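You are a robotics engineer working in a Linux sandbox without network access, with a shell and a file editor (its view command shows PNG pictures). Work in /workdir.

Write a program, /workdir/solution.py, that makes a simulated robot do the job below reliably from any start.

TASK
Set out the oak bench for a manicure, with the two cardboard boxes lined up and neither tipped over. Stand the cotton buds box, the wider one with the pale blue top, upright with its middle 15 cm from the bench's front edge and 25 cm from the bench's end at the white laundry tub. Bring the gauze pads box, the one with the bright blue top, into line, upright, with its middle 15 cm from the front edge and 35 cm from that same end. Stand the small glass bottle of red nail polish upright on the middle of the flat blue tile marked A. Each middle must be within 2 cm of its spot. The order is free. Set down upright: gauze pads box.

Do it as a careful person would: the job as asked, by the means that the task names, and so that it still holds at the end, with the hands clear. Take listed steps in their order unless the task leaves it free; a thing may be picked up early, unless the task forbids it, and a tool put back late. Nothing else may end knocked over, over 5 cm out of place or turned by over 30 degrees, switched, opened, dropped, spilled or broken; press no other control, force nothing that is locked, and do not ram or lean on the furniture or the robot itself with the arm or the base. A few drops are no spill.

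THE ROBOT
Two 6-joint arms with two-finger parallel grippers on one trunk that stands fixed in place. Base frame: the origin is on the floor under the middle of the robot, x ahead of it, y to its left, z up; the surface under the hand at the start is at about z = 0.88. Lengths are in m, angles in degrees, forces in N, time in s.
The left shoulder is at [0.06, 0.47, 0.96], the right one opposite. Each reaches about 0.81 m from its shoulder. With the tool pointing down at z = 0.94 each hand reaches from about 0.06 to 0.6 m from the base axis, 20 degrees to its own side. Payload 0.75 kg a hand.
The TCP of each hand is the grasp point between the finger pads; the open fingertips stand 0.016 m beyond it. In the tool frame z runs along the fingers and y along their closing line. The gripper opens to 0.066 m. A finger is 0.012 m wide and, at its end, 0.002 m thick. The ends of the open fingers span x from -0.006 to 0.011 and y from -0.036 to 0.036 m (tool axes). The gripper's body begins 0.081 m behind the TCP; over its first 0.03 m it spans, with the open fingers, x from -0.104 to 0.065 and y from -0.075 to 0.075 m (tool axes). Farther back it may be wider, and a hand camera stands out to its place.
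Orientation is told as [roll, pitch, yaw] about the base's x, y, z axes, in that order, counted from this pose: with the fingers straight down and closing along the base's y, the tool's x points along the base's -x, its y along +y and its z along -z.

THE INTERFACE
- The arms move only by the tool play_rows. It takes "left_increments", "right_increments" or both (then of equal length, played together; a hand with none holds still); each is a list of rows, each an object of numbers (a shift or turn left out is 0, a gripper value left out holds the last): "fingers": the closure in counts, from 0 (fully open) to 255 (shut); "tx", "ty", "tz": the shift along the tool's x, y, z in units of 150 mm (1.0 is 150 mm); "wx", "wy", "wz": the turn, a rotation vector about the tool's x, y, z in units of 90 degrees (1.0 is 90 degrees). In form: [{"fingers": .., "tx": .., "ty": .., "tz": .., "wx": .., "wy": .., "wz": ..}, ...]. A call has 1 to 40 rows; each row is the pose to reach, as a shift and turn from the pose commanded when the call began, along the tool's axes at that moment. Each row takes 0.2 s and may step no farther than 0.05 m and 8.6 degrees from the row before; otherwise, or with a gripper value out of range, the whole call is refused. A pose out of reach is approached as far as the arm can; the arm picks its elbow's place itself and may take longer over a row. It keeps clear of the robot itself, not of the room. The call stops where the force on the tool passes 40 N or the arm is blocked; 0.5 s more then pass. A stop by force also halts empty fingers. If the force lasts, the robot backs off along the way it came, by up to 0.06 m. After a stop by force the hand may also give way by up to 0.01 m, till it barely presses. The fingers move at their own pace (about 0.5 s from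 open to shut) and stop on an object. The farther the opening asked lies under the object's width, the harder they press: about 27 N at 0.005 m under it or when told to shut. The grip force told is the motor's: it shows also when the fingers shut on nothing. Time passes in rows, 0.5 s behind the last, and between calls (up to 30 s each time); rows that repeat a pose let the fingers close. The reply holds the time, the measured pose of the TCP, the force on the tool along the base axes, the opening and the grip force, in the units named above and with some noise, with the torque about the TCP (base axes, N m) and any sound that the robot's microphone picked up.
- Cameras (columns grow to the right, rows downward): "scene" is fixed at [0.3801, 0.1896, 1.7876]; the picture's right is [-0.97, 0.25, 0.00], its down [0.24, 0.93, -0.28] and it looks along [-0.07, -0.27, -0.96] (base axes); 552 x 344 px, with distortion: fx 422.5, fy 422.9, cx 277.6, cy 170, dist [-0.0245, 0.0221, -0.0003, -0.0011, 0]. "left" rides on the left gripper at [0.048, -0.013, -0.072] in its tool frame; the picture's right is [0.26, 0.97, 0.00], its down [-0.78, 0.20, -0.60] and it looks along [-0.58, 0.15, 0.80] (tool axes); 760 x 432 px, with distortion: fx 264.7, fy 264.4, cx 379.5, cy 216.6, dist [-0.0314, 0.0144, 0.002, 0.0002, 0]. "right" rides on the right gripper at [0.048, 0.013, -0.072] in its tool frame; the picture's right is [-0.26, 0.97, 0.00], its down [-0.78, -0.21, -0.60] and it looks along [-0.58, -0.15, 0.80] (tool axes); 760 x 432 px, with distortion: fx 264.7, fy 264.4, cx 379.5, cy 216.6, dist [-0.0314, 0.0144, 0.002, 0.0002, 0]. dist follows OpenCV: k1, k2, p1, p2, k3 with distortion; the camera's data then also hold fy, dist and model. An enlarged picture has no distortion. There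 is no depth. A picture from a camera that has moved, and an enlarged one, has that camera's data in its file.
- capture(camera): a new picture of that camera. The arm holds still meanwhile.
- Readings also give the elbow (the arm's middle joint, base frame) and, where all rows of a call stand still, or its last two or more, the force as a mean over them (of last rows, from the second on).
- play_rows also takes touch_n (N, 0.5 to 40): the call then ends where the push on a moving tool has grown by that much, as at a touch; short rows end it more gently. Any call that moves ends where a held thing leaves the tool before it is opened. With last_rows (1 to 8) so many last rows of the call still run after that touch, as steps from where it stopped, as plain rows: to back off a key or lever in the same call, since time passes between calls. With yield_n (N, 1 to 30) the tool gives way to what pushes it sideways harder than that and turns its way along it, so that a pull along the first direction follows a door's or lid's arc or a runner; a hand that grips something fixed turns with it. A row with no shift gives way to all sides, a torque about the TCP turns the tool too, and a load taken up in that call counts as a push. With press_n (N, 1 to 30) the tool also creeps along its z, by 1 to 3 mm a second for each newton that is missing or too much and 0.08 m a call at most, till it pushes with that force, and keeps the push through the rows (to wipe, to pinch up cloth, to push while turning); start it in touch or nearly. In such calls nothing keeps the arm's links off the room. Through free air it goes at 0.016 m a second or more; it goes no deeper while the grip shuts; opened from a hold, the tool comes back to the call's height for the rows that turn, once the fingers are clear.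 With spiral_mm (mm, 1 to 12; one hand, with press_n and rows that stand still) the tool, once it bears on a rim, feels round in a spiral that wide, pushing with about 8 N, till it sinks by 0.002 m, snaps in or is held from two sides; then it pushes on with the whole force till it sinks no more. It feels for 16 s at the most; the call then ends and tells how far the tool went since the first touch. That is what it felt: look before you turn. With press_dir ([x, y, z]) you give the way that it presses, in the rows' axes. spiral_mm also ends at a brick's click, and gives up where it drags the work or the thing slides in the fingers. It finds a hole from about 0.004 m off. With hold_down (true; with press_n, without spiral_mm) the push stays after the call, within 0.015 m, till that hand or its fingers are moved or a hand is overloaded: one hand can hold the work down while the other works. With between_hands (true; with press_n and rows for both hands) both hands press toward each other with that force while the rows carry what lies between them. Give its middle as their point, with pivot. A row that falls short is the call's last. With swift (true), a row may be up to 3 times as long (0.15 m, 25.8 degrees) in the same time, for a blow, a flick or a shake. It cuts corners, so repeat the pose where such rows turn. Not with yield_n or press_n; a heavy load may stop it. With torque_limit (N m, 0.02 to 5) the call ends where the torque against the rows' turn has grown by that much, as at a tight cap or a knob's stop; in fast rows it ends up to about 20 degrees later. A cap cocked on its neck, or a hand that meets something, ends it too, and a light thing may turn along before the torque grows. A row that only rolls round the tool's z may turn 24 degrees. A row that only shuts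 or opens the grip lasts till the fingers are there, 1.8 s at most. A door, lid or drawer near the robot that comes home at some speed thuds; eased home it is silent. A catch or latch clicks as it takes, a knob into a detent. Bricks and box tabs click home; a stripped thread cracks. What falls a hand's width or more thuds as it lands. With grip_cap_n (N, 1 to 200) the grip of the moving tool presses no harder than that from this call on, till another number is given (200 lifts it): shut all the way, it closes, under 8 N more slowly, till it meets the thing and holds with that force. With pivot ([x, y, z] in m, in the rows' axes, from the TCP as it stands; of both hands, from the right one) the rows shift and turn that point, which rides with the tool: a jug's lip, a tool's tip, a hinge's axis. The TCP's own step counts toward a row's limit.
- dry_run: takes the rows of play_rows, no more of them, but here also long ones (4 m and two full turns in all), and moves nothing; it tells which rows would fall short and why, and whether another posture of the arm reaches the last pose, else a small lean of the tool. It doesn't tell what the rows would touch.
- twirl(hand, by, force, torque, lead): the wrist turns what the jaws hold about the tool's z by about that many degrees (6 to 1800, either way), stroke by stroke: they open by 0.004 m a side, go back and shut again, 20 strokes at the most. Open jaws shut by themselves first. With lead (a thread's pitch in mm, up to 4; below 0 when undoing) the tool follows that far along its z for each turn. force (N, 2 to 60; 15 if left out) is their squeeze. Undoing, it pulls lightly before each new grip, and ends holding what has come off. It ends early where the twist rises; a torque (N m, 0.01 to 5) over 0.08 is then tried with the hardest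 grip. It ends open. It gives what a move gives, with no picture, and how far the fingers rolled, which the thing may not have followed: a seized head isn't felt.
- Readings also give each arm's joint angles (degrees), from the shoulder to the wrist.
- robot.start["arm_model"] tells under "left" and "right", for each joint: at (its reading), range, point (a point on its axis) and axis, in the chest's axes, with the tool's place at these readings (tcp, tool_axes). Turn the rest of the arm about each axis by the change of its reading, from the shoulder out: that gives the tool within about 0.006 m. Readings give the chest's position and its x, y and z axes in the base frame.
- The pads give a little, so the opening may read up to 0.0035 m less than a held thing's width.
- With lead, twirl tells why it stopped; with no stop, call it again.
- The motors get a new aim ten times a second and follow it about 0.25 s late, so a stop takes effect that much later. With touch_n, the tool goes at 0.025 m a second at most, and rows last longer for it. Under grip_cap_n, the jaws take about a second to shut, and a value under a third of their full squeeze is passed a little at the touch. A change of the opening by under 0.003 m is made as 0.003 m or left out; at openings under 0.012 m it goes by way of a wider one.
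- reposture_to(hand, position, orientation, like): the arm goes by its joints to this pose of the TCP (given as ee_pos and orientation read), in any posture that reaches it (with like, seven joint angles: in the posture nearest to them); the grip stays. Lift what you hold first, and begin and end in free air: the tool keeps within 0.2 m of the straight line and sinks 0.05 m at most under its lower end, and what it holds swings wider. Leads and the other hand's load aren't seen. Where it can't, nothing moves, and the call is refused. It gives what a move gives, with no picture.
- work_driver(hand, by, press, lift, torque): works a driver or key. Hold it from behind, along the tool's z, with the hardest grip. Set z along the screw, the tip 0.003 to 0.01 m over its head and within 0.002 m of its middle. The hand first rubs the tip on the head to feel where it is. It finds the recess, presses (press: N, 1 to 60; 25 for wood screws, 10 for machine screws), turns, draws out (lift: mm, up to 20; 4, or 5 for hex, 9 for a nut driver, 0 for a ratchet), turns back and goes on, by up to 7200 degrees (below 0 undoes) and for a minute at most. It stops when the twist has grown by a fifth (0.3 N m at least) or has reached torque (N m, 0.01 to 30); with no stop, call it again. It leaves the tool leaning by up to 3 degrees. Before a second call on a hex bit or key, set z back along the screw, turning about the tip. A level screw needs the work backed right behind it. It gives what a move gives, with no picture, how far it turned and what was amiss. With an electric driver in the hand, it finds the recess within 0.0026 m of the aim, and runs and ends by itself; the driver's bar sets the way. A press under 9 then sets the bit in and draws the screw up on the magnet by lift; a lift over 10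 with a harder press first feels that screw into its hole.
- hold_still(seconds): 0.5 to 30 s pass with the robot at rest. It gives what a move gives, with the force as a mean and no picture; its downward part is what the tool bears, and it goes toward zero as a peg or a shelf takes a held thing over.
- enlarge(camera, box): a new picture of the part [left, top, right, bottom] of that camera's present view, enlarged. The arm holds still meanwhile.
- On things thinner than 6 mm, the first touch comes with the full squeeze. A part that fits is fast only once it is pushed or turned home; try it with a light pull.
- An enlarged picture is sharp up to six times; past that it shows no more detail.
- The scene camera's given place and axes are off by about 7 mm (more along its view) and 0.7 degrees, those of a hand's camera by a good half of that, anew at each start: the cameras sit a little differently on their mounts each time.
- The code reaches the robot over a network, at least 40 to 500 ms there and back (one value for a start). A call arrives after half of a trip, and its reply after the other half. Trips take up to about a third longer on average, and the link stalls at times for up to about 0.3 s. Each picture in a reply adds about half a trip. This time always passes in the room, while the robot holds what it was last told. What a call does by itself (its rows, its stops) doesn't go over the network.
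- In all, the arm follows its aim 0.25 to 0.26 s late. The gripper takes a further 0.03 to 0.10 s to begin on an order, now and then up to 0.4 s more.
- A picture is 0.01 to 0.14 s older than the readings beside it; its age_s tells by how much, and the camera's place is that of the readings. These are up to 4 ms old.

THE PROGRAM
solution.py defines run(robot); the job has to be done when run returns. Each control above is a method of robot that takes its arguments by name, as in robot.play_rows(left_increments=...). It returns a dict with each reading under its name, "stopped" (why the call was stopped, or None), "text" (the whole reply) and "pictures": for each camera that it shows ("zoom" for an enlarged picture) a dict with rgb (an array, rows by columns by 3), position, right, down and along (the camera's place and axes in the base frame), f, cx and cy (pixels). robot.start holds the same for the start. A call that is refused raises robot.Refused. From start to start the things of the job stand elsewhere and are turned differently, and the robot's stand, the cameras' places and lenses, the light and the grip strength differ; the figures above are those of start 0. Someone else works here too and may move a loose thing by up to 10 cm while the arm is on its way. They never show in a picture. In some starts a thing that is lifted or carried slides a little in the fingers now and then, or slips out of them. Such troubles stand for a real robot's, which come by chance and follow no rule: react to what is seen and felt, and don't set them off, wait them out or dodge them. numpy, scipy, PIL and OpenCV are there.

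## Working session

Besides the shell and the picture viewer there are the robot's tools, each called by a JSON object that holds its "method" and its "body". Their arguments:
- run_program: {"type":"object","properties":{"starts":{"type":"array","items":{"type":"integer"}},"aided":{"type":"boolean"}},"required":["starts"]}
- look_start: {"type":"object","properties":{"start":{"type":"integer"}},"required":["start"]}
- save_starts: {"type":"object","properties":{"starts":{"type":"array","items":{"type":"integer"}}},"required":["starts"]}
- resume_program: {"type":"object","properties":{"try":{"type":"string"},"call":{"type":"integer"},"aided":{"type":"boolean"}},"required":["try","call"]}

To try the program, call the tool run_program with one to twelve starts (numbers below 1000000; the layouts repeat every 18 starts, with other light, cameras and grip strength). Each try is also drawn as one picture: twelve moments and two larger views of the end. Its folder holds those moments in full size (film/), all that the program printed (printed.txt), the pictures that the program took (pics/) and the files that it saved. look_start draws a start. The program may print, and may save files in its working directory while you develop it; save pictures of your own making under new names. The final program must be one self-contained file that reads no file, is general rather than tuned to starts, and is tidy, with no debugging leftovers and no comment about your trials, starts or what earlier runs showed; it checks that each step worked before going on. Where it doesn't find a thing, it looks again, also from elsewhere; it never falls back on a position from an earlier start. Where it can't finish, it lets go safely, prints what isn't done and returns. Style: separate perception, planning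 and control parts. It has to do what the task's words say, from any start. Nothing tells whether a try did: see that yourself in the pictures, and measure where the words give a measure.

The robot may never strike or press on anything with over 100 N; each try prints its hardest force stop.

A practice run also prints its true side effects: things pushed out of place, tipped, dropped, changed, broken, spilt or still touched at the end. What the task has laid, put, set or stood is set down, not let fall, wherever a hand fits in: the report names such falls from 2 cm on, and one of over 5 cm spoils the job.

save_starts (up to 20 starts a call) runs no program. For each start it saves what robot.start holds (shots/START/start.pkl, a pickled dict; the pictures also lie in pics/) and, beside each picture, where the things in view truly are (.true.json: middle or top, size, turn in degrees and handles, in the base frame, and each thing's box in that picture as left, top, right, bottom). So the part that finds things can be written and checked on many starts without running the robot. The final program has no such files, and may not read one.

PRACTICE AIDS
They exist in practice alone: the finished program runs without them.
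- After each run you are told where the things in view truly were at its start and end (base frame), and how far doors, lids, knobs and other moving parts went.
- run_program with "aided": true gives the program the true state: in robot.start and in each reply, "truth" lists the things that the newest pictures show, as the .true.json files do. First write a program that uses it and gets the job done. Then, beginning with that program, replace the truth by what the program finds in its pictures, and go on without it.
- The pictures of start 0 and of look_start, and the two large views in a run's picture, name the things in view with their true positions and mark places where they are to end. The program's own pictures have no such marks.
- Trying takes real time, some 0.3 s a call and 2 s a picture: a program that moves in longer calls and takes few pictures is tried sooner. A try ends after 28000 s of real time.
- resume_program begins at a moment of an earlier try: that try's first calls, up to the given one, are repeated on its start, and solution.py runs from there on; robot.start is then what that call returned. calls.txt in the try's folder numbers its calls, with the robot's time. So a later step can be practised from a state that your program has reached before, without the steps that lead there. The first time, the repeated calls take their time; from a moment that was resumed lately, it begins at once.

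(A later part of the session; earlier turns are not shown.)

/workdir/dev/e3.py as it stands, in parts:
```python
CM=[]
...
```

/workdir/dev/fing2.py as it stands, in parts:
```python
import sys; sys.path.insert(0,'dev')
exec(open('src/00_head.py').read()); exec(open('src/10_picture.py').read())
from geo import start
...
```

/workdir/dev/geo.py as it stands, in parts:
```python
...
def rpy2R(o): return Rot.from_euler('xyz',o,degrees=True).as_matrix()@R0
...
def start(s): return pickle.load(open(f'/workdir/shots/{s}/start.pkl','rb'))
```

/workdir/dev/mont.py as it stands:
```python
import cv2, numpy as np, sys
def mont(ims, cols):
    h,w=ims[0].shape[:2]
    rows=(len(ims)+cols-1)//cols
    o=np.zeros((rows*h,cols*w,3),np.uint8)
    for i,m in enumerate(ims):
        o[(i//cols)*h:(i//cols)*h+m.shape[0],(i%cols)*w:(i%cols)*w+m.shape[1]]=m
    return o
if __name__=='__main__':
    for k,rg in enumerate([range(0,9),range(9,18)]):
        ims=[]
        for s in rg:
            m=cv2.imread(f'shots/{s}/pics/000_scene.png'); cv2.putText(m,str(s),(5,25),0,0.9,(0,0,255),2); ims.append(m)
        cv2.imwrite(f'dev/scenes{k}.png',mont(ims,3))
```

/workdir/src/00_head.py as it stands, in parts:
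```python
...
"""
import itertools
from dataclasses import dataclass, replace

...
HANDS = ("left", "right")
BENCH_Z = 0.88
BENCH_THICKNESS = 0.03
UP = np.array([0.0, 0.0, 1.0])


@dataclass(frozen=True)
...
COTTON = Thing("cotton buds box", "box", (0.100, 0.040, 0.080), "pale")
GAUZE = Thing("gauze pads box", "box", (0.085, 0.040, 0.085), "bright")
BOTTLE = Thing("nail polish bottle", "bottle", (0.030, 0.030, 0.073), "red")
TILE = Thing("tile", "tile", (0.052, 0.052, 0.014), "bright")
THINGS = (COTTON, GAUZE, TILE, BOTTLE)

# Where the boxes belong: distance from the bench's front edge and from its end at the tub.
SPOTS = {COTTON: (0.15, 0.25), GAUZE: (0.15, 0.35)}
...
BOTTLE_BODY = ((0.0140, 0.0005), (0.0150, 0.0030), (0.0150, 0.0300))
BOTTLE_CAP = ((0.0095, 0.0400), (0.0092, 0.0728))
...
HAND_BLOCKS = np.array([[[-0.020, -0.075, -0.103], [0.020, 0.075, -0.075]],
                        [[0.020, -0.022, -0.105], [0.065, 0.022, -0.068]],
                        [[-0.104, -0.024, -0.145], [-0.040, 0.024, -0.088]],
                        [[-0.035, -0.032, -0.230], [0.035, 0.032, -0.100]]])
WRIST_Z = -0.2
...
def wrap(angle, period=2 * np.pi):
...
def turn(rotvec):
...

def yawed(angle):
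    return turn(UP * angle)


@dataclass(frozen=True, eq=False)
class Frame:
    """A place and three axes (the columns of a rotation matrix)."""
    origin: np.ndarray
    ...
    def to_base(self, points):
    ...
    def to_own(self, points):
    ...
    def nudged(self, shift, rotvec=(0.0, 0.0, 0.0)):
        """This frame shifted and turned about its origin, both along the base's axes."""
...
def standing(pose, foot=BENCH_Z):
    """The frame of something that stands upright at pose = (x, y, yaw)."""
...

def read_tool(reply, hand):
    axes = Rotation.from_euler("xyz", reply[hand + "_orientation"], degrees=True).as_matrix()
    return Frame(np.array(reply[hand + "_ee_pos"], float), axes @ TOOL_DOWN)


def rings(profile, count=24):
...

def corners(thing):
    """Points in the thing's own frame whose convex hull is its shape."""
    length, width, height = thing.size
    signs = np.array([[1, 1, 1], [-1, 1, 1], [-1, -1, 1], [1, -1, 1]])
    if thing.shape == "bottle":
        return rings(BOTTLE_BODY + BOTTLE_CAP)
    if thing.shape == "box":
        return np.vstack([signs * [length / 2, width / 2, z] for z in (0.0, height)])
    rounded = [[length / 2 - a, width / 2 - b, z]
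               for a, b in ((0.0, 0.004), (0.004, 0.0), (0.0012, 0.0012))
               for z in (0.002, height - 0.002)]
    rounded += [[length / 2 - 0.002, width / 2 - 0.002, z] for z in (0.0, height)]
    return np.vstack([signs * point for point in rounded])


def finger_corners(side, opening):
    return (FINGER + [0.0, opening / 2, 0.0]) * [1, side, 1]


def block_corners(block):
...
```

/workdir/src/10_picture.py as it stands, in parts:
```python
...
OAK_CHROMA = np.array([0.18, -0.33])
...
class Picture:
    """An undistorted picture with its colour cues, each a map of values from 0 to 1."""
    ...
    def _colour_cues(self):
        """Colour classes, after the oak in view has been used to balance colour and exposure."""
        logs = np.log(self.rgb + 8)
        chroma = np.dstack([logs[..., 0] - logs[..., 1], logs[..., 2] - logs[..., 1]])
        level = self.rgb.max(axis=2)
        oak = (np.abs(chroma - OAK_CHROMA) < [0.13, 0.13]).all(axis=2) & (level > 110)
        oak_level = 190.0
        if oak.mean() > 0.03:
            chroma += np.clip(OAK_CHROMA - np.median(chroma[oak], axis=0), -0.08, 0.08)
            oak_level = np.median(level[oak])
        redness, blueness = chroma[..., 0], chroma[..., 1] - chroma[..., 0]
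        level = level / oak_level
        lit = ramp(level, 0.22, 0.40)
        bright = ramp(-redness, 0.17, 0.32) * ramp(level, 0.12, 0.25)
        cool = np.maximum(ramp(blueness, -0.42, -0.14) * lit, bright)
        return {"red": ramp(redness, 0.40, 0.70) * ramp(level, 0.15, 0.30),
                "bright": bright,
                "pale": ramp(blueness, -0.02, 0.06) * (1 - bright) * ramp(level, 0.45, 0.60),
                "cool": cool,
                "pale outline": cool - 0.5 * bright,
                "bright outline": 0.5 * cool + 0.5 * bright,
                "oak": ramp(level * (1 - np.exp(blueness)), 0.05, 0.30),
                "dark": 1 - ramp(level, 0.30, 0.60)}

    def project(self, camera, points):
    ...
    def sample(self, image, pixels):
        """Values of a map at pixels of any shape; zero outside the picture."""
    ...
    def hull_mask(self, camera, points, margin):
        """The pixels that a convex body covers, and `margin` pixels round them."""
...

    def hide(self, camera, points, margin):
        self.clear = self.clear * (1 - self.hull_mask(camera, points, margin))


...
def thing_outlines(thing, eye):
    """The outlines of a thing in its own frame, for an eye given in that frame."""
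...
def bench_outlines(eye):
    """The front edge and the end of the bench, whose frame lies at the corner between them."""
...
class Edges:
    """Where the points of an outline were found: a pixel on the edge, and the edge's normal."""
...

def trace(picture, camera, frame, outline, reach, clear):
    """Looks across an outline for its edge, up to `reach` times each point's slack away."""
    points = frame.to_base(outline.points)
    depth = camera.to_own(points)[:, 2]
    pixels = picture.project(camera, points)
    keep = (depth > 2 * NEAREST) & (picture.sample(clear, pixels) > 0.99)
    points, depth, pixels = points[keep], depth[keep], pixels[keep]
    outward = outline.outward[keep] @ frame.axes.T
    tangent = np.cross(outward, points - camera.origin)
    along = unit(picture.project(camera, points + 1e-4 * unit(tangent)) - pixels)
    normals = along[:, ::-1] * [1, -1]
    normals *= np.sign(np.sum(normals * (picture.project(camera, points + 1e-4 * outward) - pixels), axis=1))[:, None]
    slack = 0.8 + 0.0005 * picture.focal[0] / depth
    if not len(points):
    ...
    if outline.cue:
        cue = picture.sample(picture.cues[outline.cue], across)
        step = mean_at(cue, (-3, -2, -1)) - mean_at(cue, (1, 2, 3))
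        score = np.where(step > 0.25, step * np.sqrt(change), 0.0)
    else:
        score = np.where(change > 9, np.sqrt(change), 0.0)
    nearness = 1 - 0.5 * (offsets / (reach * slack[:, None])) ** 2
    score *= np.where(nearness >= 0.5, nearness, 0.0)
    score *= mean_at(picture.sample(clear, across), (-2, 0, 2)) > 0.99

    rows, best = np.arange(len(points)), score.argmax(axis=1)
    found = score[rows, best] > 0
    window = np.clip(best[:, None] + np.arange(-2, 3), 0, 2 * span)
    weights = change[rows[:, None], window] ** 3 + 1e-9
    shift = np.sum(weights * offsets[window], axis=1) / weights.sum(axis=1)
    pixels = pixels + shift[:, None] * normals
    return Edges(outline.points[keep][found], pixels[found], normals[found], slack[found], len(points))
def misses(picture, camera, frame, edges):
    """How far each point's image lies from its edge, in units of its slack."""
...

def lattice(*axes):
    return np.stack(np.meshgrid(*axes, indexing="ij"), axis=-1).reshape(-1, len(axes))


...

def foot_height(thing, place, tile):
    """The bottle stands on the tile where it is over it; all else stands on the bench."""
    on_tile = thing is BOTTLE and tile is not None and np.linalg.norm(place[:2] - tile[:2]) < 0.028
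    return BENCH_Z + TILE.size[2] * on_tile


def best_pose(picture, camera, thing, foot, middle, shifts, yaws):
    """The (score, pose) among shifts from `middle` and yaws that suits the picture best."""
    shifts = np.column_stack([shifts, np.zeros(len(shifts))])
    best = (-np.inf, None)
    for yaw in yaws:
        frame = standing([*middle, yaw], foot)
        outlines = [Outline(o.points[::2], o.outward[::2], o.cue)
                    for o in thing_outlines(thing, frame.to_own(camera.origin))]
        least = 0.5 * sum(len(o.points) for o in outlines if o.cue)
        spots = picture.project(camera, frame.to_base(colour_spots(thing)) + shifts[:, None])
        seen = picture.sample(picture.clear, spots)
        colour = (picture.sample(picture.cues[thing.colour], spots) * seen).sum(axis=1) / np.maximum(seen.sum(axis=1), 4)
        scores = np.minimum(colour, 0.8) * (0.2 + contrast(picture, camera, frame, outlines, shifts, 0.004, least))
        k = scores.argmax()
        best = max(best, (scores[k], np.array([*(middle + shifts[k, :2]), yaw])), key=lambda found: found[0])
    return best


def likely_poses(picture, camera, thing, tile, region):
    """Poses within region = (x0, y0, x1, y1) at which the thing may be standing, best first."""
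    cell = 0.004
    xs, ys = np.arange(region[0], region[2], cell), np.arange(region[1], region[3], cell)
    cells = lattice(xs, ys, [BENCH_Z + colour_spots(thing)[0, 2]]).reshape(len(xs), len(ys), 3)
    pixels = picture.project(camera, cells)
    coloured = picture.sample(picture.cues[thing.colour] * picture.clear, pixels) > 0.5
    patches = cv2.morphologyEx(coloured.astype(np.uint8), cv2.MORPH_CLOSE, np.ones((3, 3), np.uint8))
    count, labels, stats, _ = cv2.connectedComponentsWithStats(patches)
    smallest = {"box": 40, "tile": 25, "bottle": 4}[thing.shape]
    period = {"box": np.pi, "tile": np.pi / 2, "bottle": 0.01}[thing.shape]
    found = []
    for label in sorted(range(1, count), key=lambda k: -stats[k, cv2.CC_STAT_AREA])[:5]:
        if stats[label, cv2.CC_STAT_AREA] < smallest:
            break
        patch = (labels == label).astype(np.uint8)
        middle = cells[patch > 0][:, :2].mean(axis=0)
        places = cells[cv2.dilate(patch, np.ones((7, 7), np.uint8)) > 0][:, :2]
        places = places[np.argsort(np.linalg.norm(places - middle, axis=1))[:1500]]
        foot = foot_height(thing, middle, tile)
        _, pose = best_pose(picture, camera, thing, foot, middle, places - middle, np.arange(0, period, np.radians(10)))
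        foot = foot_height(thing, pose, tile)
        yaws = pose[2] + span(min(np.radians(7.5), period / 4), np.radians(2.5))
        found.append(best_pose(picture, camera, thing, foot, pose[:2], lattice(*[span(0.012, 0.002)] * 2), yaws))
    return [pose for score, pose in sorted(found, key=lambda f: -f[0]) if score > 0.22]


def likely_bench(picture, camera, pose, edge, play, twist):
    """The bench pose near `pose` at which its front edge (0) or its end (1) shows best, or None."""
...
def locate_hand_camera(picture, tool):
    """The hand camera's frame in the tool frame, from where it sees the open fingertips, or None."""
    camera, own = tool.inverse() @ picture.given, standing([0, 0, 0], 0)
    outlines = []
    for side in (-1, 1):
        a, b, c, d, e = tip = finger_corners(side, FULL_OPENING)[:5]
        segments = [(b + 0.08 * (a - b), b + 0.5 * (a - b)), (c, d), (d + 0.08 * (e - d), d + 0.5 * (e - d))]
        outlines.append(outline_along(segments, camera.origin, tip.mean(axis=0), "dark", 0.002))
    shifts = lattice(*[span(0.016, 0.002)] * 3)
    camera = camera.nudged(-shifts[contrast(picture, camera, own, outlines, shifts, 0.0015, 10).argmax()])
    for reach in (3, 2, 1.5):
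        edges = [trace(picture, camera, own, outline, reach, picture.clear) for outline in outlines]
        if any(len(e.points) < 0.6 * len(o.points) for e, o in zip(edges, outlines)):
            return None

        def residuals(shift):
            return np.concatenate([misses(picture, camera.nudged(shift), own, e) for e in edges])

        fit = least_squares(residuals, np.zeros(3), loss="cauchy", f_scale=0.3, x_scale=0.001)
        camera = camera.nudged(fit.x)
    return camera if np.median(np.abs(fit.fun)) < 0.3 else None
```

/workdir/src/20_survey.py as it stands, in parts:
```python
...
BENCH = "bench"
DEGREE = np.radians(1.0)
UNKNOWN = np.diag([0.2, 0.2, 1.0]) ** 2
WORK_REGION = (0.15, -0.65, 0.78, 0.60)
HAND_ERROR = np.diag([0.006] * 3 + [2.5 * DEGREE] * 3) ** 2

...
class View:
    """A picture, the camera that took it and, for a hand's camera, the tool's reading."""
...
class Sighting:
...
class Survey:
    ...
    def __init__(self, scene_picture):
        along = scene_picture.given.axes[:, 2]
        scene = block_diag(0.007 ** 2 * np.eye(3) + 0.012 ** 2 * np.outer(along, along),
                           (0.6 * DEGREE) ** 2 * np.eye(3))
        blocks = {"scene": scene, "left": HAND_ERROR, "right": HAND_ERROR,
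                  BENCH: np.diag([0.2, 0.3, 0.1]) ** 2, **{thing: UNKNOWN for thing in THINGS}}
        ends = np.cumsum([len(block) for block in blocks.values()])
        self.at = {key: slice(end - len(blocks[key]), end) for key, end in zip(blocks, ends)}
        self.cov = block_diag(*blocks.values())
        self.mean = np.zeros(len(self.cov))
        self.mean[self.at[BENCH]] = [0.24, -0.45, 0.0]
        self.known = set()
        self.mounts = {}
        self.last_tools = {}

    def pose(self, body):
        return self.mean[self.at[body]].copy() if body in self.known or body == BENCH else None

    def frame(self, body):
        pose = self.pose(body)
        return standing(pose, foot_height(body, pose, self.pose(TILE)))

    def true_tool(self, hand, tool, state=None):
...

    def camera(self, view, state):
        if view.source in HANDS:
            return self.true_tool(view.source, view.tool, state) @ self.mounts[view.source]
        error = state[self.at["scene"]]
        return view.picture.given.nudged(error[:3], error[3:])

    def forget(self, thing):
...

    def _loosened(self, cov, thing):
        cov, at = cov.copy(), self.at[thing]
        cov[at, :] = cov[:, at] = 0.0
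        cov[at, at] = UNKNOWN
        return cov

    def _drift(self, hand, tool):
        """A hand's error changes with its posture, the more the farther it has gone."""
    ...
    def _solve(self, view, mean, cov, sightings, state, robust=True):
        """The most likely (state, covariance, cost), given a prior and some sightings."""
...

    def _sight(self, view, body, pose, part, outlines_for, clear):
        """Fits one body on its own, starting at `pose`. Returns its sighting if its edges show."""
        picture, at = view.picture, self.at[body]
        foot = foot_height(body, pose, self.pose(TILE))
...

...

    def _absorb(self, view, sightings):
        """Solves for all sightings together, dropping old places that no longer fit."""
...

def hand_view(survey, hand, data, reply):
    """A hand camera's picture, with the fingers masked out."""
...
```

```bash
cd /workdir; cat > src/30_linkage.py <<'E'


# ---------------------------------------------------------------------------------------------
# Planning: what an arm can reach
# ---------------------------------------------------------------------------------------------

WRIST_AXES = np.array([[0.0, 0.0, -1.0], [0.0, 1.0, 0.0], [1.0, 0.0, 0.0]])


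class Linkage:
    """An arm with its elbow up. Its angles: swing, shoulder, elbow, forearm roll, wrist bend, tool roll."""

    def __init__(self, model, chest):
        self.shoulder, elbow, wrist = chest.to_base(np.array(model["point"])[[1, 3, 5]])
        self.upper_arm = np.linalg.norm(elbow - self.shoulder)
        self.forearm = np.linalg.norm(wrist - elbow)

    def stretch(self, tool):
        return np.linalg.norm(tool.to_base(UP * WRIST_Z) - self.shoulder)

    def angles(self, tool):
        x, y, z = tool.to_base(UP * WRIST_Z) - self.shoulder
        a, b = self.upper_arm, self.forearm
        elbow = np.arccos(np.clip((x * x + y * y + z * z - a * a - b * b) / (2 * a * b), -1, 1))
        swing = np.arctan2(y, x)
        shoulder = -np.arctan2(z, np.hypot(x, y)) - np.arctan2(b * np.sin(elbow), a + b * np.cos(elbow))
        m = (yawed(swing) @ pitched(shoulder + elbow)).T @ tool.axes @ WRIST_AXES
        return np.array([swing, shoulder, elbow, np.arctan2(m[1, 0], -m[2, 0]),
                         np.arccos(np.clip(m[0, 0], -1, 1)), np.arctan2(m[0, 1], m[0, 2])])

    def tool(self, angles):
        swing, shoulder, elbow, forearm_roll, bend, tool_roll = angles
        upper, fore = yawed(swing) @ pitched(shoulder), yawed(swing) @ pitched(shoulder + elbow)
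        wrist = self.shoulder + self.upper_arm * upper[:, 0] + self.forearm * fore[:, 0]
        axes = fore @ turn([forearm_roll, 0, 0]) @ pitched(bend) @ turn([tool_roll, 0, 0]) @ WRIST_AXES.T
        return Frame(wrist - WRIST_Z * axes[:, 2], axes)
E
python - <<'E'
import re
s=open('/workdir/src/00_head.py').read()
s=s.replace('''def yawed(angle):
    return turn(UP * angle)
''','''def yawed(angle):
    return turn([0.0, 0.0, angle])


def pitched(angle):
    return turn([0.0, angle, 0.0])
''')
open('/workdir/src/00_head.py','w').write(s)
E
cat > dev/t2.py <<'E'
from lib import *
from geo import rpy2R
np.set_printoptions(precision=2)
for s in (5,22):
    d=start(s); CM=pickle.load(open(f'/workdir/runs/006_start{s}/cm.pkl','rb'))
    chest=Frame(np.array(d['chest position']),np.array(d['chest axes']).T)
    L={h:Linkage(d['arm_model'][h],chest) for h in HANDS}; last={h:L[h].angles(read_tool(d,h)) for h in HANDS}
    print(s,L['left'].upper_arm,L['left'].forearm,L['right'].shoulder)
    for h,p,R,q,pos,o,F,k in CM:
        T=Frame(np.array(pos),rpy2R(o)); a=L[h].angles(T); c=L[h].angles(Frame(p,R)); B=L[h].tool(a)
        assert np.abs(B.origin-T.origin).max()<1e-6 and np.abs(B.axes-T.axes).max()<1e-6
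        sh=L[h].shoulder; w=T.to_base(UP*WRIST_Z)
        if s==5 or k['tag']!='line': print(h[0],k['tag'][:4].ljust(4),'mv',np.degrees(a-last[h]).round(1),'off',np.degrees(a-c),'rw %.2f rt %.2f'%(np.hypot(*(w-sh)[:2]),np.hypot(*(T.origin-sh)[:2])), 'fore %.0f'%np.degrees(a[1]+a[2]))
        last[h]=a
E
cd dev; python t2.py
```

```text
5 0.3059019941092245 0.29996889838781615 [ 0.06 -0.47  0.96]
l park mv [ 67.4 -35.9  33.7  -0.1   2.2  67.4] off [ 0.04  0.22  1.05 -0.01 -0.56  0.03] rw 0.24 rt 0.24 fore -10
r park mv [-36.4 -26.4  29.2  -0.   -2.5 -36.4] off [ 0.21  1.13 -0.19  0.08 -0.13  0.13] rw 0.23 rt 0.23 fore -11
r b45  mv [ 21.3  27.6   1.8  -0.5 -73.8 -12.3] off [-0.06  0.26  0.89 -0.44  0.35  0.6 ] rw 0.37 rt 0.51 fore 19
r b45  mv [-0.   8.3 -1.6 -0.  -6.8 -0.1] off [-0.07  0.41  0.65 -0.44  0.44  0.48] rw 0.40 rt 0.53 fore 25
r b45  mv [ 0.   7.9 -4.1 -0.2 -3.8  0.2] off [-0.05  0.41  0.53 -0.6   0.57  0.66] rw 0.43 rt 0.56 fore 29
r out  mv [  0.1 -14.4   4.6  -0.1  10.3   0.1] off [ 0.03  2.12 -0.14 -0.72  0.02  0.78] rw 0.38 rt 0.51 fore 19
r b25  mv [ -0.   11.3 -28.1   0.6  35.7  -0.8] off [-0.02 -0.02  1.26 -0.15 -0.44 -0.07] rw 0.45 rt 0.53 fore 2
r b25  mv [ 0.   5.   2.2  0.  -7.5 -0.1] off [-0.01  0.35 -0.22 -0.12  0.37 -0.16] rw 0.47 rt 0.55 fore 10
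r b25  mv [-0.   5.4  0.5  0.1 -5.7 -0.1] off [-0.04  0.32  0.06  0.02  0.32 -0.26] rw 0.48 rt 0.57 fore 16
r out  mv [ 0.  -8.  -3.1 -0.1 13.4  0.1] off [-0.03  2.37  0.95 -0.04 -0.32 -0.14] rw 0.46 rt 0.53 fore 5
r line mv [  6.5 -12.8  19.   15.8   4.9 -52.7] off [-0.1   2.03 -0.   -0.37 -0.36  0.39] rw 0.39 rt 0.43 fore 11
r line mv [-3.2 -3.8  4.7  0.8  0.  -3.9] off [ 0.25  1.76  0.25 -0.4  -0.46  0.42] rw 0.37 rt 0.41 fore 12
r line mv [-4.  -3.2  3.7  0.9  0.6 -4.3] off [ 0.2   1.72  0.1  -0.32 -0.36  0.27] rw 0.35 rt 0.39 fore 12
r line mv [-4.3 -3.   3.4  0.7  0.8 -4.3] off [ 0.23  1.56  0.23 -0.35 -0.44  0.38] rw 0.34 rt 0.37 fore 12
r line mv [ 4.   1.2 -2.5 -0.4 -0.4  4. ] off [-0.13 -0.08  1.09 -0.03  0.04 -0.02] rw 0.35 rt 0.38 fore 11
r line mv [ 3.9  3.3 -3.9 -0.9 -0.6  4.1] off [-0.19 -0.02  1.05 -0.09  0.01 -0.05] rw 0.36 rt 0.41 fore 11
r line mv [ 3.6  3.6 -4.5 -0.8 -0.   3.9] off [-0.14  0.07  1.03 -0.05  0.07 -0.02] rw 0.38 rt 0.43 fore 10
r line mv [ 3.2  3.8 -5.  -0.9 -0.1  3.7] off [-0.11  0.07  1.15 -0.1  -0.35  0.02] rw 0.40 rt 0.45 fore 9
r line mv [-0.  -0.  -0.7 -0.1  0.7  0.2] off [-0.11  0.13  1.14 -0.09 -0.4  -0.01] rw 0.40 rt 0.45 fore 8
r line mv [ 0.   0.1 -1.  -0.1  0.9  0.3] off [-0.08  0.28  0.82 -0.12 -0.22  0.08] rw 0.41 rt 0.45 fore 7
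r line mv [ 0.   0.  -0.5 -0.1  0.6  0.2] off [-0.05  0.37  0.95 -0.11 -0.31  0.04] rw 0.41 rt 0.45 fore 7
r line mv [-0.   0.  -0.7  0.   0.8  0.1] off [-0.1   0.48  0.9  -0.03 -0.28 -0.04] rw 0.41 rt 0.45 fore 6
r line mv [ 0.   0.  -0.  -0.1 -0.2  0. ] off [-0.08  0.43  0.18 -0.16  0.24  0.21] rw 0.41 rt 0.45 fore 6
r line mv [ 0.   0.   0.5 -0.  -0.8 -0.1] off [-0.06  0.39  0.05 -0.24  0.19  0.29] rw 0.41 rt 0.45 fore 6
r line mv [ 0.  -0.   0.7 -0.  -0.8 -0.2] off [-0.06  0.3   0.11 -0.32  0.13  0.33] rw 0.41 rt 0.45 fore 7
r line mv [ 0.  -0.   0.8  0.1 -0.7 -0.2] off [-0.04  0.16  0.24 -0.32  0.14  0.36] rw 0.40 rt 0.45 fore 8
r line mv [-0.   0.2  0.4  0.  -0.8 -0.2] off [-0.04  0.26 -0.   -0.37  0.09  0.32] rw 0.41 rt 0.45 fore 8
r line mv [ 0.  -0.   0.8  0.1 -0.7 -0.2] off [-0.02  0.1   0.13 -0.39  0.1   0.36] rw 0.40 rt 0.45 fore 9
r line mv [ 0.   0.  -0.6  0.   1.2  0.2] off [-0.    0.4   1.09 -0.19 -0.42  0.09] rw 0.41 rt 0.45 fore 9
r line mv [ 0.3  0.  -0.1  0.1  0.1  0.3] off [-0.08  0.99  0.28 -0.05 -0.05  0.01] rw 0.41 rt 0.45 fore 9
r line mv [ 0.4 -0.1  0.6 -0.1 -0.2  0.4] off [-0.09  1.48  0.14 -0.05  0.03  0.03] rw 0.40 rt 0.45 fore 9
r line mv [ 0.4 -0.   0.8 -0.1 -0.4  0.4] off [-0.1   2.01  0.18 -0.11 -0.05  0.01] rw 0.40 rt 0.45 fore 10
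r line mv [ 0.4 -0.6  0.7 -0.1 -0.2  0.4] off [-0.08  1.89  0.21 -0.1   0.02  0.05] rw 0.40 rt 0.45 fore 10
r line mv [-0.1  0.  -0.1  0.   0.1 -0. ] off [ 0.28  1.38  0.84 -0.18 -0.18  0.39] rw 0.40 rt 0.45 fore 10
r line mv [-0.5 -0.  -0.6  0.   0.1 -0.4] off [ 0.23  0.83  0.97 -0.24 -0.39  0.36] rw 0.40 rt 0.45 fore 9
r line mv [-0.5  0.  -0.7  0.   0.3 -0.4] off [ 0.11  0.3   1.02 -0.29 -0.36  0.28] rw 0.40 rt 0.45 fore 9
r line mv [-0.4  0.4 -0.7  0.1  0.3 -0.4] off [ 0.13  0.15  1.02 -0.29 -0.34  0.23] rw 0.40 rt 0.45 fore 8
r park mv [-31.2 -32.3  14.2 -14.7  32.5  62.2] off [ 0.25  1.03  0.93  0.16 -0.35  0.08] rw 0.23 rt 0.23 fore -10
l box  mv [-35.4  21.2  -7.5 -17.7 -22.8  56.5] off [ 0.22 -0.19  1.18  0.23 -0.17 -0.12] rw 0.36 rt 0.40 fore 4
l box  mv [ -2.8   3.3   6.   -0.6 -10.3   0.7] off [ 0.18 -0.18  0.38  0.13 -0.01 -0.01] rw 0.37 rt 0.41 fore 13
l box  mv [ 2.6 -1.4 -5.9  0.2  9.9 -0.1] off [ 0.04  1.72  1.26 -0.19 -0.59  0.39] rw 0.37 rt 0.40 fore 6
l box  mv [-16.5  21.3 -32.2   3.9   4.4 -19. ] off [ 0.11  0.26  0.95 -0.06 -0.3   0.12] rw 0.47 rt 0.52 fore -5
l box  mv [-1.7  2.9  5.2  0.1 -8.7  0.2] off [ 0.09  0.14  0.23  0.05  0.13 -0.22] rw 0.49 rt 0.54 fore 3
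l box  mv [ 1.4 -0.6 -5.3 -0.1  8.7 -0.2] off [-0.25  2.59  0.85 -0.09 -0.27  0.09] rw 0.48 rt 0.52 fore -3
22 0.3058234964873334 0.30002432164554255 [ 0.06 -0.47  0.96]
l park mv [ 59.9 -39.8  35.3   0.2   5.6  59.7] off [ 0.24  1.2   1.08  0.14 -0.38  0.16] rw 0.25 rt 0.24 fore -9
r park mv [-37.5 -30.3  30.9   0.2  -0.1 -37.5] off [-0.17  1.    0.42  0.05 -0.3  -0.16] rw 0.23 rt 0.23 fore -10
r b45  mv [ 21.5  27.8   0.8  -0.1 -73.1 -12.6] off [-0.18  0.13  0.64 -0.11  0.82  0.04] rw 0.37 rt 0.51 fore 18
r b45  mv [ 0.1  8.4 -1.5  0.1 -6.9 -0.2] off [-0.06  0.35  0.5   0.01  0.75 -0.11] rw 0.40 rt 0.54 fore 25
r b45  mv [ 0.   7.8 -3.6  0.3 -4.2 -0.3] off [-0.05  0.26  0.87  0.32  0.47 -0.41] rw 0.42 rt 0.56 fore 29
r out  mv [  0.2 -14.5   4.7  -0.7  10.3   1. ] off [ 0.17  1.87  0.27 -0.4   0.06  0.56] rw 0.38 rt 0.51 fore 19
r b25  mv [ -0.   11.8 -29.1   0.2  35.9  -0. ] off [ 0.16  0.23  0.82 -0.21 -0.15  0.52] rw 0.45 rt 0.53 fore 2
r b25  mv [-0.   5.   2.4  0.  -7.6 -0. ] off [ 0.12  0.59 -0.51 -0.21  0.61  0.51] rw 0.47 rt 0.55 fore 10
r b25  mv [-0.   4.9  1.   0.  -5.9 -0.1] off [ 0.11  0.09  0.27 -0.17  0.35  0.4 ] rw 0.48 rt 0.57 fore 15
r out  mv [-0.1 -7.5 -3.5 -0.  13.4 -0.1] off [-0.03  2.6   0.74 -0.19 -0.24  0.25] rw 0.46 rt 0.54 fore 4
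r park mv [-31.4 -32.   14.1 -14.7  32.4  62.2] off [ 0.25  1.37  0.44 -0.01 -0.07  0.25] rw 0.23 rt 0.23 fore -10
l box  mv [-35.7  22.8 -10.9 -17.6 -22.2  56.1] off [-0.22  0.    0.81  0.47 -0.01 -0.53] rw 0.37 rt 0.41 fore 3
l box  mv [-2.5  3.5  5.4 -0.6 -9.9  0.6] off [-0.01  0.29 -0.58  0.33  0.39 -0.5 ] rw 0.39 rt 0.42 fore 12
l box  mv [ 2.5 -1.3 -5.5  0.2  9.7 -0.1] off [-0.23  2.25  0.66  0.01 -0.24 -0.03] rw 0.38 rt 0.41 fore 5
l box  mv [-13.3  18.4 -28.6   3.1   4.3 -15.6] off [ 0.31  0.21  0.98  0.01 -0.16  0.31] rw 0.47 rt 0.52 fore -5
l box  mv [-1.9  3.1  4.7  0.  -8.6 -0. ] off [ 0.23  0.43 -0.56  0.1   0.48 -0.32] rw 0.49 rt 0.54 fore 2
l box  mv [ 1.4 -0.4 -5.2  0.1  8.7 -0.3] off [-0.19  2.85  0.49  0.11 -0.06 -0.06] rw 0.49 rt 0.52 fore -3
```

```bash
cd /workdir; python - <<'E'
s=open('src/10_picture.py').read()
s=s.replace('''    def hide(self, camera, points, margin):
        self.clear = self.clear * (1 - self.hull_mask(camera, points, margin))
''','''    def without(self, camera, bodies, margin):
        """This picture with some convex bodies masked out."""
        masked = copy.copy(self)
        for points in bodies:
            masked.clear = masked.clear * (1 - self.hull_mask(camera, points, margin))
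        return masked
''')
s=s.replace('''                "dark": 1 - ramp''','''                "bare": (np.abs(chroma - OAK_CHROMA) < [0.14, 0.17]).all(axis=2).astype(np.float32),
                "dark": 1 - ramp''')
s=s.replace("def trace(picture, camera, frame, outline, reach, clear):","def trace(picture, camera, frame, outline, reach):")
s=s.replace("picture.sample(clear, pixels)","picture.sample(picture.clear, pixels)").replace("picture.sample(clear, across)","picture.sample(picture.clear, across)")
s=s.replace("trace(picture, camera, own, outline, reach, picture.clear)","trace(picture, camera, own, outline, reach)")
open('src/10_picture.py','w').write(s)
s=open('src/00_head.py').read()
s=s.replace("import itertools\n","import copy\nimport itertools\n")
s=s.replace("THINGS = (COTTON, GAUZE, TILE, BOTTLE)","THINGS = (COTTON, GAUZE, BOTTLE, TILE)")
open('src/00_head.py','w').write(s)

s=open('src/20_survey.py').read()
a=s.index("    def _sight(self"); b=s.index("    def _absorb")
s=s[:a]+'''    def _sight(self, view, body, pose, part, outlines_for):
        """Fits one body on its own, starting at `pose`. Returns its sighting if its edges show."""
        picture, at = view.picture, self.at[body]
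        foot = foot_height(body, pose, self.pose(TILE))
        mean, cov = self.mean.copy(), self._loosened(self.cov, body)
        mean[at] = pose
        state = mean
        for reach in (5, 3, 2):
            camera, frame = self.camera(view, state), standing(state[at], foot)
            outlines = [o for o in outlines_for(frame.to_own(camera.origin)) if o.cue or reach < 5]
            edges = [trace(picture, camera, frame, outline, reach) for outline in outlines]
            sighting = Sighting(body, foot, pose, edges, part)
            if sum(len(e.points) for e in edges) < 10:
                return None
            state, _, _ = self._solve(view, mean, cov, [sighting], state)
        camera, frame = self.camera(view, state), standing(state[at], foot)
        fitting = [np.abs(misses(picture, camera, frame, e)) < 1.0 for e in edges]
        cued = [k for k, outline in enumerate(outlines) if outline.cue]
        support = sum(fitting[k].sum() for k in cued)
        in_view = sum(edges[k].in_view for k in cued)
        whole = 30 if body == BENCH else sum(len(outlines[k].points) for k in cued)
        if support < 0.6 * in_view or support < 0.4 * whole:
            return None
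        edges = [Edges(e.points[ok], e.pixels[ok], e.normals[ok], e.slack[ok], e.in_view)
                 for e, ok in zip(edges, fitting)]
        return Sighting(body, foot, state[at], edges, part)

    def _sight_thing(self, view, thing):
        camera, old = self.camera(view, self.mean), self.pose(thing)
        region = WORK_REGION if old is None else (*(old[:2] - 0.2), *(old[:2] + 0.2))
        for pose in likely_poses(view.picture, camera, thing, self.pose(TILE), region)[:3]:
            if old is not None:
                pose[2] = old[2] + wrap(pose[2] - old[2], SYMMETRY[thing.shape])
            sighting = self._sight(view, thing, pose, thing, lambda eye: thing_outlines(thing, eye))
            if sighting:
                return sighting
        return None

    def _sight_bench(self, view, edge, pose):
        part = (BENCH, edge)
        play = 0.05 if part in self.known else (0.14, 0.3)[edge]
        twist = (6 if view.source in HANDS or (BENCH, 0) not in self.known and edge == 0 else 1.5) * DEGREE
        pose = likely_bench(view.picture, self.camera(view, self.mean), pose, edge, play, twist)
        if pose is None:
            return None
        return self._sight(view, BENCH, pose, part, lambda eye: bench_outlines(eye)[edge:edge + 1])

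    def _behind(self, view, layout, body):
        """The view with those things masked out that may stand between the camera and a body."""
        camera = self.camera(view, self.mean)
        ranges = {thing: np.linalg.norm(pose[:2] - camera.origin[:2]) for thing, pose in layout.items()}
        if body in (TILE, BENCH):
            before = [thing for thing in layout if thing is not body]
        else:
            before = [thing for thing in layout if thing is not TILE and ranges[thing] < ranges.get(body, 0.0)]
        hulls = [placed(thing, layout[thing], layout).to_base(corners(thing, 0.002)) for thing in before]
        return replace(view, picture=view.picture.without(camera, hulls, 2))

    def take_in(self, view, held=None):
        """Updates the estimate with a picture. Returns the things and bench edges seen in it."""
        if view.source in HANDS:
            self._drift(view.source, view.tool)
        layout, sightings = self.layout(), []
        for thing in THINGS:
            sighting = thing is not held and self._sight_thing(self._behind(view, layout, thing), thing)
            if sighting:
                layout[thing] = sighting.pose
                sightings.append(sighting)
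        bare = self._behind(view, layout, BENCH)
        front = self._sight_bench(bare, 0, self.pose(BENCH))
        end = self._sight_bench(bare, 1, front.pose if front and (BENCH, 1) not in self.known else self.pose(BENCH))
        sightings += [sighting for sighting in (front, end) if sighting]
        self._absorb(view, sightings)
        if view.source == "scene":
            self._map_clutter(bare)
        return {sighting.part for sighting in sightings}

    def _map_clutter(self, view):
        """Notes the cells of the bench top at which something other than bare oak shows."""
        picture = view.picture
        pixels = picture.project(self.camera(view, self.mean), np.dstack([GRID, np.full(GRID.shape[:2], BENCH_Z)]))
        shown = picture.sample(picture.clear, pixels) > 0.99
        covered = (picture.sample(picture.cues["bare"], pixels) < 0.5) & shown
        covered = cv2.morphologyEx(covered.astype(np.uint8), cv2.MORPH_OPEN, np.ones((2, 2), np.uint8)) > 0
        self.clutter = np.where(shown, covered, self.clutter)

'''+s[b:]
a=s.index("def hand_view")
s=s[:a]+'''def hand_view(survey, hand, data, reply, load=()):
    """A hand camera's picture, with the fingers and the load (given in the tool frame) masked out."""
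    fingers = [finger_corners(side, reply[hand + "_grip_width"]) for side in (-1, 1)]
    return View(Picture(data).without(survey.mounts[hand], [*fingers, *load], 4), hand, read_tool(reply, hand))


def scene_view(survey, data, reply, load=()):
    """A picture of the scene camera, with the arms and the load (given in the base frame) masked out."""
    view = View(Picture(data), "scene")
    cube = lattice(*[[-0.045, 0.045]] * 3)
    bodies = list(load)
    for hand in HANDS:
        tool = read_tool(reply, hand)
        bodies += [tool.to_base(block_corners(block)) for block in HAND_BLOCKS]
        bodies += [tool.to_base(finger_corners(side, reply[hand + "_grip_width"])) for side in (-1, 1)]
        bodies.append(np.vstack([reply[hand + "_elbow"] + cube, tool.to_base(UP * WRIST_Z) + cube]))
    margin = round(0.012 * view.picture.focal[0])
    return replace(view, picture=view.picture.without(survey.camera(view, survey.mean), bodies, margin))
'''
s=s.replace('''    def frame(self, body):
        pose = self.pose(body)
        return standing(pose, foot_height(body, pose, self.pose(TILE)))
''','''    def layout(self):
        return {thing: self.pose(thing) for thing in THINGS if thing in self.known}

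    def frame(self, body):
        return placed(body, self.pose(body), self.layout())
''')
s=s.replace('''    def camera(self, view, state):''','''    def reading_for(self, hand, tool):
        """What a tool has to read in order to be truly at `tool`."""
        error = self.mean[self.at[hand]]
        return tool.nudged(-error[:3], -error[3:])

    def camera(self, view, state):''')
s=s.replace('''    def _loosened(self''','''    def expect(self, thing, pose):
        """Notes where a thing has been put, until a picture tells better."""
        self.forget(thing)
        self.known.add(thing)
        self.mean[self.at[thing]] = pose
        self.cov[self.at[thing], self.at[thing]] = np.diag([0.015, 0.015, 0.2]) ** 2

    def _loosened(self''')
s=s.replace("        self.last_tools = {}\n","        self.last_tools = {}\n        self.clutter = np.zeros(GRID.shape[:2], bool)\n")
s=s.replace('''HAND_ERROR =''','''CELL = 0.01
GRID = np.stack(np.meshgrid(np.arange(WORK_REGION[0], WORK_REGION[2], CELL),
                            np.arange(WORK_REGION[1], WORK_REGION[3], CELL), indexing="ij"), axis=-1)
HAND_ERROR =''')
s=s.replace('DEGREE = np.radians(1.0)\n','')
open('src/20_survey.py','w').write(s)

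s=open('src/00_head.py').read()
s=s.replace("UP = np.array([0.0, 0.0, 1.0])\n","UP = np.array([0.0, 0.0, 1.0])\nDEGREE = np.radians(1.0)\n")
s=s.replace("# Where the boxes belong","# The least turn after which a shape looks the same again.\nSYMMETRY = {\"box\": np.pi, \"tile\": np.pi / 2, \"bottle\": 1e-6}\n\n# Where the boxes belong")
s=s.replace('''def read_tool(''','''def foot_height(thing, place, tile):
    """The bottle stands on the tile where it is over it; all else stands on the bench."""
    on_tile = thing is BOTTLE and tile is not None and np.linalg.norm(place[:2] - tile[:2]) < 0.028
    return BENCH_Z + TILE.size[2] * on_tile


def placed(thing, pose, layout):
    """The frame of a thing that stands at `pose` among the things of a layout."""
    return standing(pose, foot_height(thing, pose, layout.get(TILE)))


def lattice(*axes):
    return np.stack(np.meshgrid(*axes, indexing="ij"), axis=-1).reshape(-1, len(axes))


def span(half, step):
    return np.arange(-round(half / step), round(half / step) + 1) * step


def read_tool(''')
a=s.index("def corners("); b=s.index("def finger_corners")
s=s[:a]+'''def corners(thing, margin=0.0):
    """Points in the thing's own frame whose convex hull is its shape, grown by a margin."""
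    length, width, height = thing.size
    signs = np.array([[1, 1, 1], [-1, 1, 1], [-1, -1, 1], [1, -1, 1]])
    if thing.shape == "bottle":
        points = rings(BOTTLE_BODY + BOTTLE_CAP)
    elif thing.shape == "box":
        points = np.vstack([signs * [length / 2, width / 2, z] for z in (0.0, height)])
    else:
        rounded = [[length / 2 - a, width / 2 - b, z]
                   for a, b in ((0.0, 0.004), (0.004, 0.0), (0.0012, 0.0012))
                   for z in (0.002, height - 0.002)]
        rounded += [[length / 2 - 0.002, width / 2 - 0.002, z] for z in (0.0, height)]
        points = np.vstack([signs * point for point in rounded])
    return points + (points - UP * height / 2) * 2 * margin / np.array(thing.size)


'''+s[b:]
open('src/00_head.py','w').write(s)
s=open('src/10_picture.py').read()
a=s.index("def lattice("); b=s.index("def best_pose")
s=s[:a]+s[b:]
s=s.replace('''    period = {"box": np.pi, "tile": np.pi / 2, "bottle": 0.01}[thing.shape]\n''','''    period = SYMMETRY[thing.shape]\n''')
open('src/10_picture.py','w').write(s)
E
cd dev; python t1.py
```

```text
 0 EFgt  (  5) Ebct  ( 12) cg    (  7)  B:  -3   -3 -0.0 c:   2    1 -0.6 g:   4    2 -1.1 b:   1   -3  0.0 t:   1   -3 -0.1 1.2
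 1 EFbcgt( 19) EFbt  ( 15)       (  0)  B:   0   -3 -0.4 c:   3   -1 -0.3 g:   3   -0 -0.1 b:   4   -5  0.0 t:   7   -4 -1.2 1.1
 2 Fbct  ( 13) Et    (  2) Fg    (  3)  B:   4    6  0.7 c:  -0    5  0.8 g:  -3   -8  0.6 b:   3    4  0.0 t:   3    5 -0.1 1.0
 3 EFbcgt( 13) Ebct  (  9) Fcg   ( 10)  B:  -2   -3  0.1 c:  -2    0  0.1 g:  -2    1  0.2 b:  -0   -1  0.0 t:  -0   -1  0.9 1.1
 4 Fbgt  (  5) Eb    (  4) Fcgt  (  9)  B:  -9   10 -0.5 c:  -3   -1  0.1 g:  -2   -0 -0.8 b:  -4   -2  0.0 t:  -4   -3 -0.8 1.5
 5 EFbcgt( 16) EFbc  ( 11) Fcg   ( 13)  B:  -1   -1  0.2 c:  -1   -1 -0.2 g:   0    1 -0.8 b:  -3   -1  0.0 t:  -1   -2 -0.3 1.1
 6 Fbct  ( 15) EFbt  ( 17) Fcg   ( 14)  B:  10   -3  0.7 c:   5    3  1.2 g:   4    2  0.9 b:  10    1  0.0 t:   9    2 -0.0 1.2
 7 EFcgt ( 20) EFbt  ( 11) Fcg   ( 17)  B:  -2   -5 -0.2 c:   2   -2 -0.3 g:   2   -1 -0.8 b:   2   -6  0.0 t:   3   -6 -0.4 1.2
 8 EFct  ( 12) Eb    (  3) cg    (  6)  B:   9   -3  0.2 c:   3    1  1.7 g:  -1    1  1.6 b: -13  -16  0.0 t:   5    1 -0.7 1.1
 9 EFbcgt( 23) E     (  4) Fcg   ( 12)  B:   1   -8  0.1 c:   2   -2 -0.3 g:   1   -0 -0.2 b:   4   -3  0.0 t:   5   -5 -0.4 1.1
10 EFcgt ( 15) E     (  1) cg    ( 13)  B:   1   -5 -0.1 c:   3   -1 -0.4 g:   3    1  0.2 b:   --       t:   5   -3 -0.5 0.9
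11 EFbcgt( 12) EFb   ( 10) Fcgt  ( 10)  B:  -0    1 -0.2 c:   3   -0 -0.2 g:   3    1 -0.4 b:   3   -1  0.0 t:   4   -2  0.5 1.2
12 EFbct (  9) Ebc   ( 10) Fcg   ( 18)  B:  -0    5 -0.1 c:   1    3 -0.3 g:   2    3 -0.6 b:   1    1  0.0 t:   1    1  0.2 1.1
13 EFbcgt( 24) EFb   ( 10) Fcgt  ( 24)  B:  10   -4  1.2 c:   2    0  0.6 g:  -1    1 -0.2 b:   2    1  0.0 t:   3    2  0.8 1.2
14 EFbct ( 15) Eb    (  8) cg    (  6)  B:   4   -2  0.1 c:   1    4  1.1 g:  -1    3  1.4 b:   3    1  0.0 t:   4    3 -0.2 1.0
15 EFbcgt( 14) E     (  1) Fcg   ( 14)  B:  -2   -3 -0.0 c:  -0    0 -0.2 g:   0    2 -0.1 b:   1   -0  0.0 t:   2   -2 -0.8 1.1
16 EFbcgt(  9) EFb   (  5) cg    (  7)  B:   1   -5  0.3 c:   1    1  0.5 g:  -0    2  0.4 b:   3   -1  0.0 t:   4    1  0.5 1.0
17 EFbcgt( 23) EFbc  ( 14)       (  0)  B:  -9    4 -0.8 c:  -0    6 -0.9 g:   1    7 -1.2 b:  -2    3  0.0 t:  -2    1 -0.5 0.9
18 Fbcgt ( 23) EFbct ( 19)       (  0)  B:  -4    1 -0.6 c:  -1   -0 -0.4 g:  -1    1 -0.6 b:  -2   -2  0.0 t:  -1   -1  0.6 1.2
19 EFbcgt( 14) EFbg  (  9) g     (  6)  B:   3   -6  0.3 c:   1   -3  0.2 g:  -0   -2  0.5 b:   3   -4  0.0 t:   2   -2 -0.3 1.2
20 Fbcgt (  5) Ebc   ( 11) Fg    (  5)  B:   4   -4  0.7 c:  -2   -3 -0.1 g:  -1   -3  0.3 b:  -3   -3  0.0 t:  -0    0  0.0 1.2
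21 EFbcgt( 15) EFbcgt( 18) Fcg   ( 13)  B:  -2   -4 -0.1 c:  -1   -0  0.0 g:  -1    1 -0.2 b:   0   -2  0.0 t:   1   -3  0.3 1.1
22 Fbt   (  7) EFbct ( 11) cg    (  4)  B:  -7    3 -0.5 c:   1   -1 -1.1 g:   4    1 -1.9 b:  -5   -4  0.0 t:  -3   -4 -1.5 1.3
23 EFbcgt( 10) EFbct ( 18) g     (  3)  B:  -0   -4 -0.1 c:   2   -0 -0.1 g:   3    1  0.5 b:   2   -2  0.0 t:   3   -1 -0.1 0.9
24 Fbcgt (  7) EFb   (  7) g     (  5)  B:   4    1 -0.1 c:   4    1 -1.1 g:   1    1  3.8 b:   4   -0  0.0 t:   3   -0  0.3 1.1
25 EFbcgt(  7) Eb    (  8) c     (  5)  B:  -1    4 -0.3 c:  -1   -4  0.2 g:  -1   -7 -0.3 b:  -3   -2  0.0 t:  -4   -4  0.1 1.1
26 EFbct ( 11) EFbt  ( 10) cg    (  5)  B:  -1   -3 -0.2 c:   0   -2  2.2 g:  -5   -2  2.0 b:  -1   -6  0.0 t:   0   -6 -0.4 1.2
27 EFbct ( 10) EFbct ( 19) Fcg   (  7)  B:   1   -4  0.7 c:  -4   -1  0.9 g:  -6   -0  0.4 b:  -2   -1  0.0 t:  -2   -1  0.1 1.1
28 EFbcgt( 16) EFbc  ( 14) Fcg   ( 18)  B:   5   -5  0.8 c:   0    1  0.5 g:  -2    2  1.0 b:   3    0  0.0 t:   3    2 -0.0 1.1
29 EFbcgt( 20) EFbt  ( 10)       (  0)  B:  -2   -8  0.1 c:  -2   -6  0.1 g:  -2   -4 -0.4 b:  -0   -7  0.0 t:  -1   -7  0.3 0.9
30 EFbcgt( 13) Eb    (  9) Fcgt  ( 33)  B:   3    1  0.5 c:   2    3  0.1 g:   3    5  0.1 b:   1    3  0.0 t:   2    4  1.1 1.2
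31 EFbcgt( 15) EFb   ( 10) Fct   ( 17)  B:   5   -1  0.6 c:   1   -0  0.2 g:  -1    2  0.1 b:   3    1  0.0 t:   3    1  0.0 1.2
32 EFbcgt(  9) EFbt  ( 10) Fg    (  6)  B:   1    0  0.1 c:   2    3 -0.2 g:   2    3  0.3 b:   4    2  0.0 t:   4    3 -1.3 1.1
33 EFbct ( 13) EFb   ( 12) g     (  3)  B:   2   -2  0.8 c:  -3    2  0.1 g:  -4    0  1.7 b:  -2    2  0.0 t:  -2    1 -0.2 0.7
34 EFbcgt( 18) EFb   (  7) Fcgt  ( 29)  B:  -2   -2 -0.1 c:   1   -0 -0.3 g:   1    1  0.0 b:   2   -1  0.0 t:   2   -1  0.2 1.3
35 Ecg   (  9) EFbc  (  8) Fcg   ( 15)  B:  -4   10 -0.1 c:  -2    8 -0.1 g:  -2    8  0.3 b:  -5    5  0.0 t:   --       1.2
```

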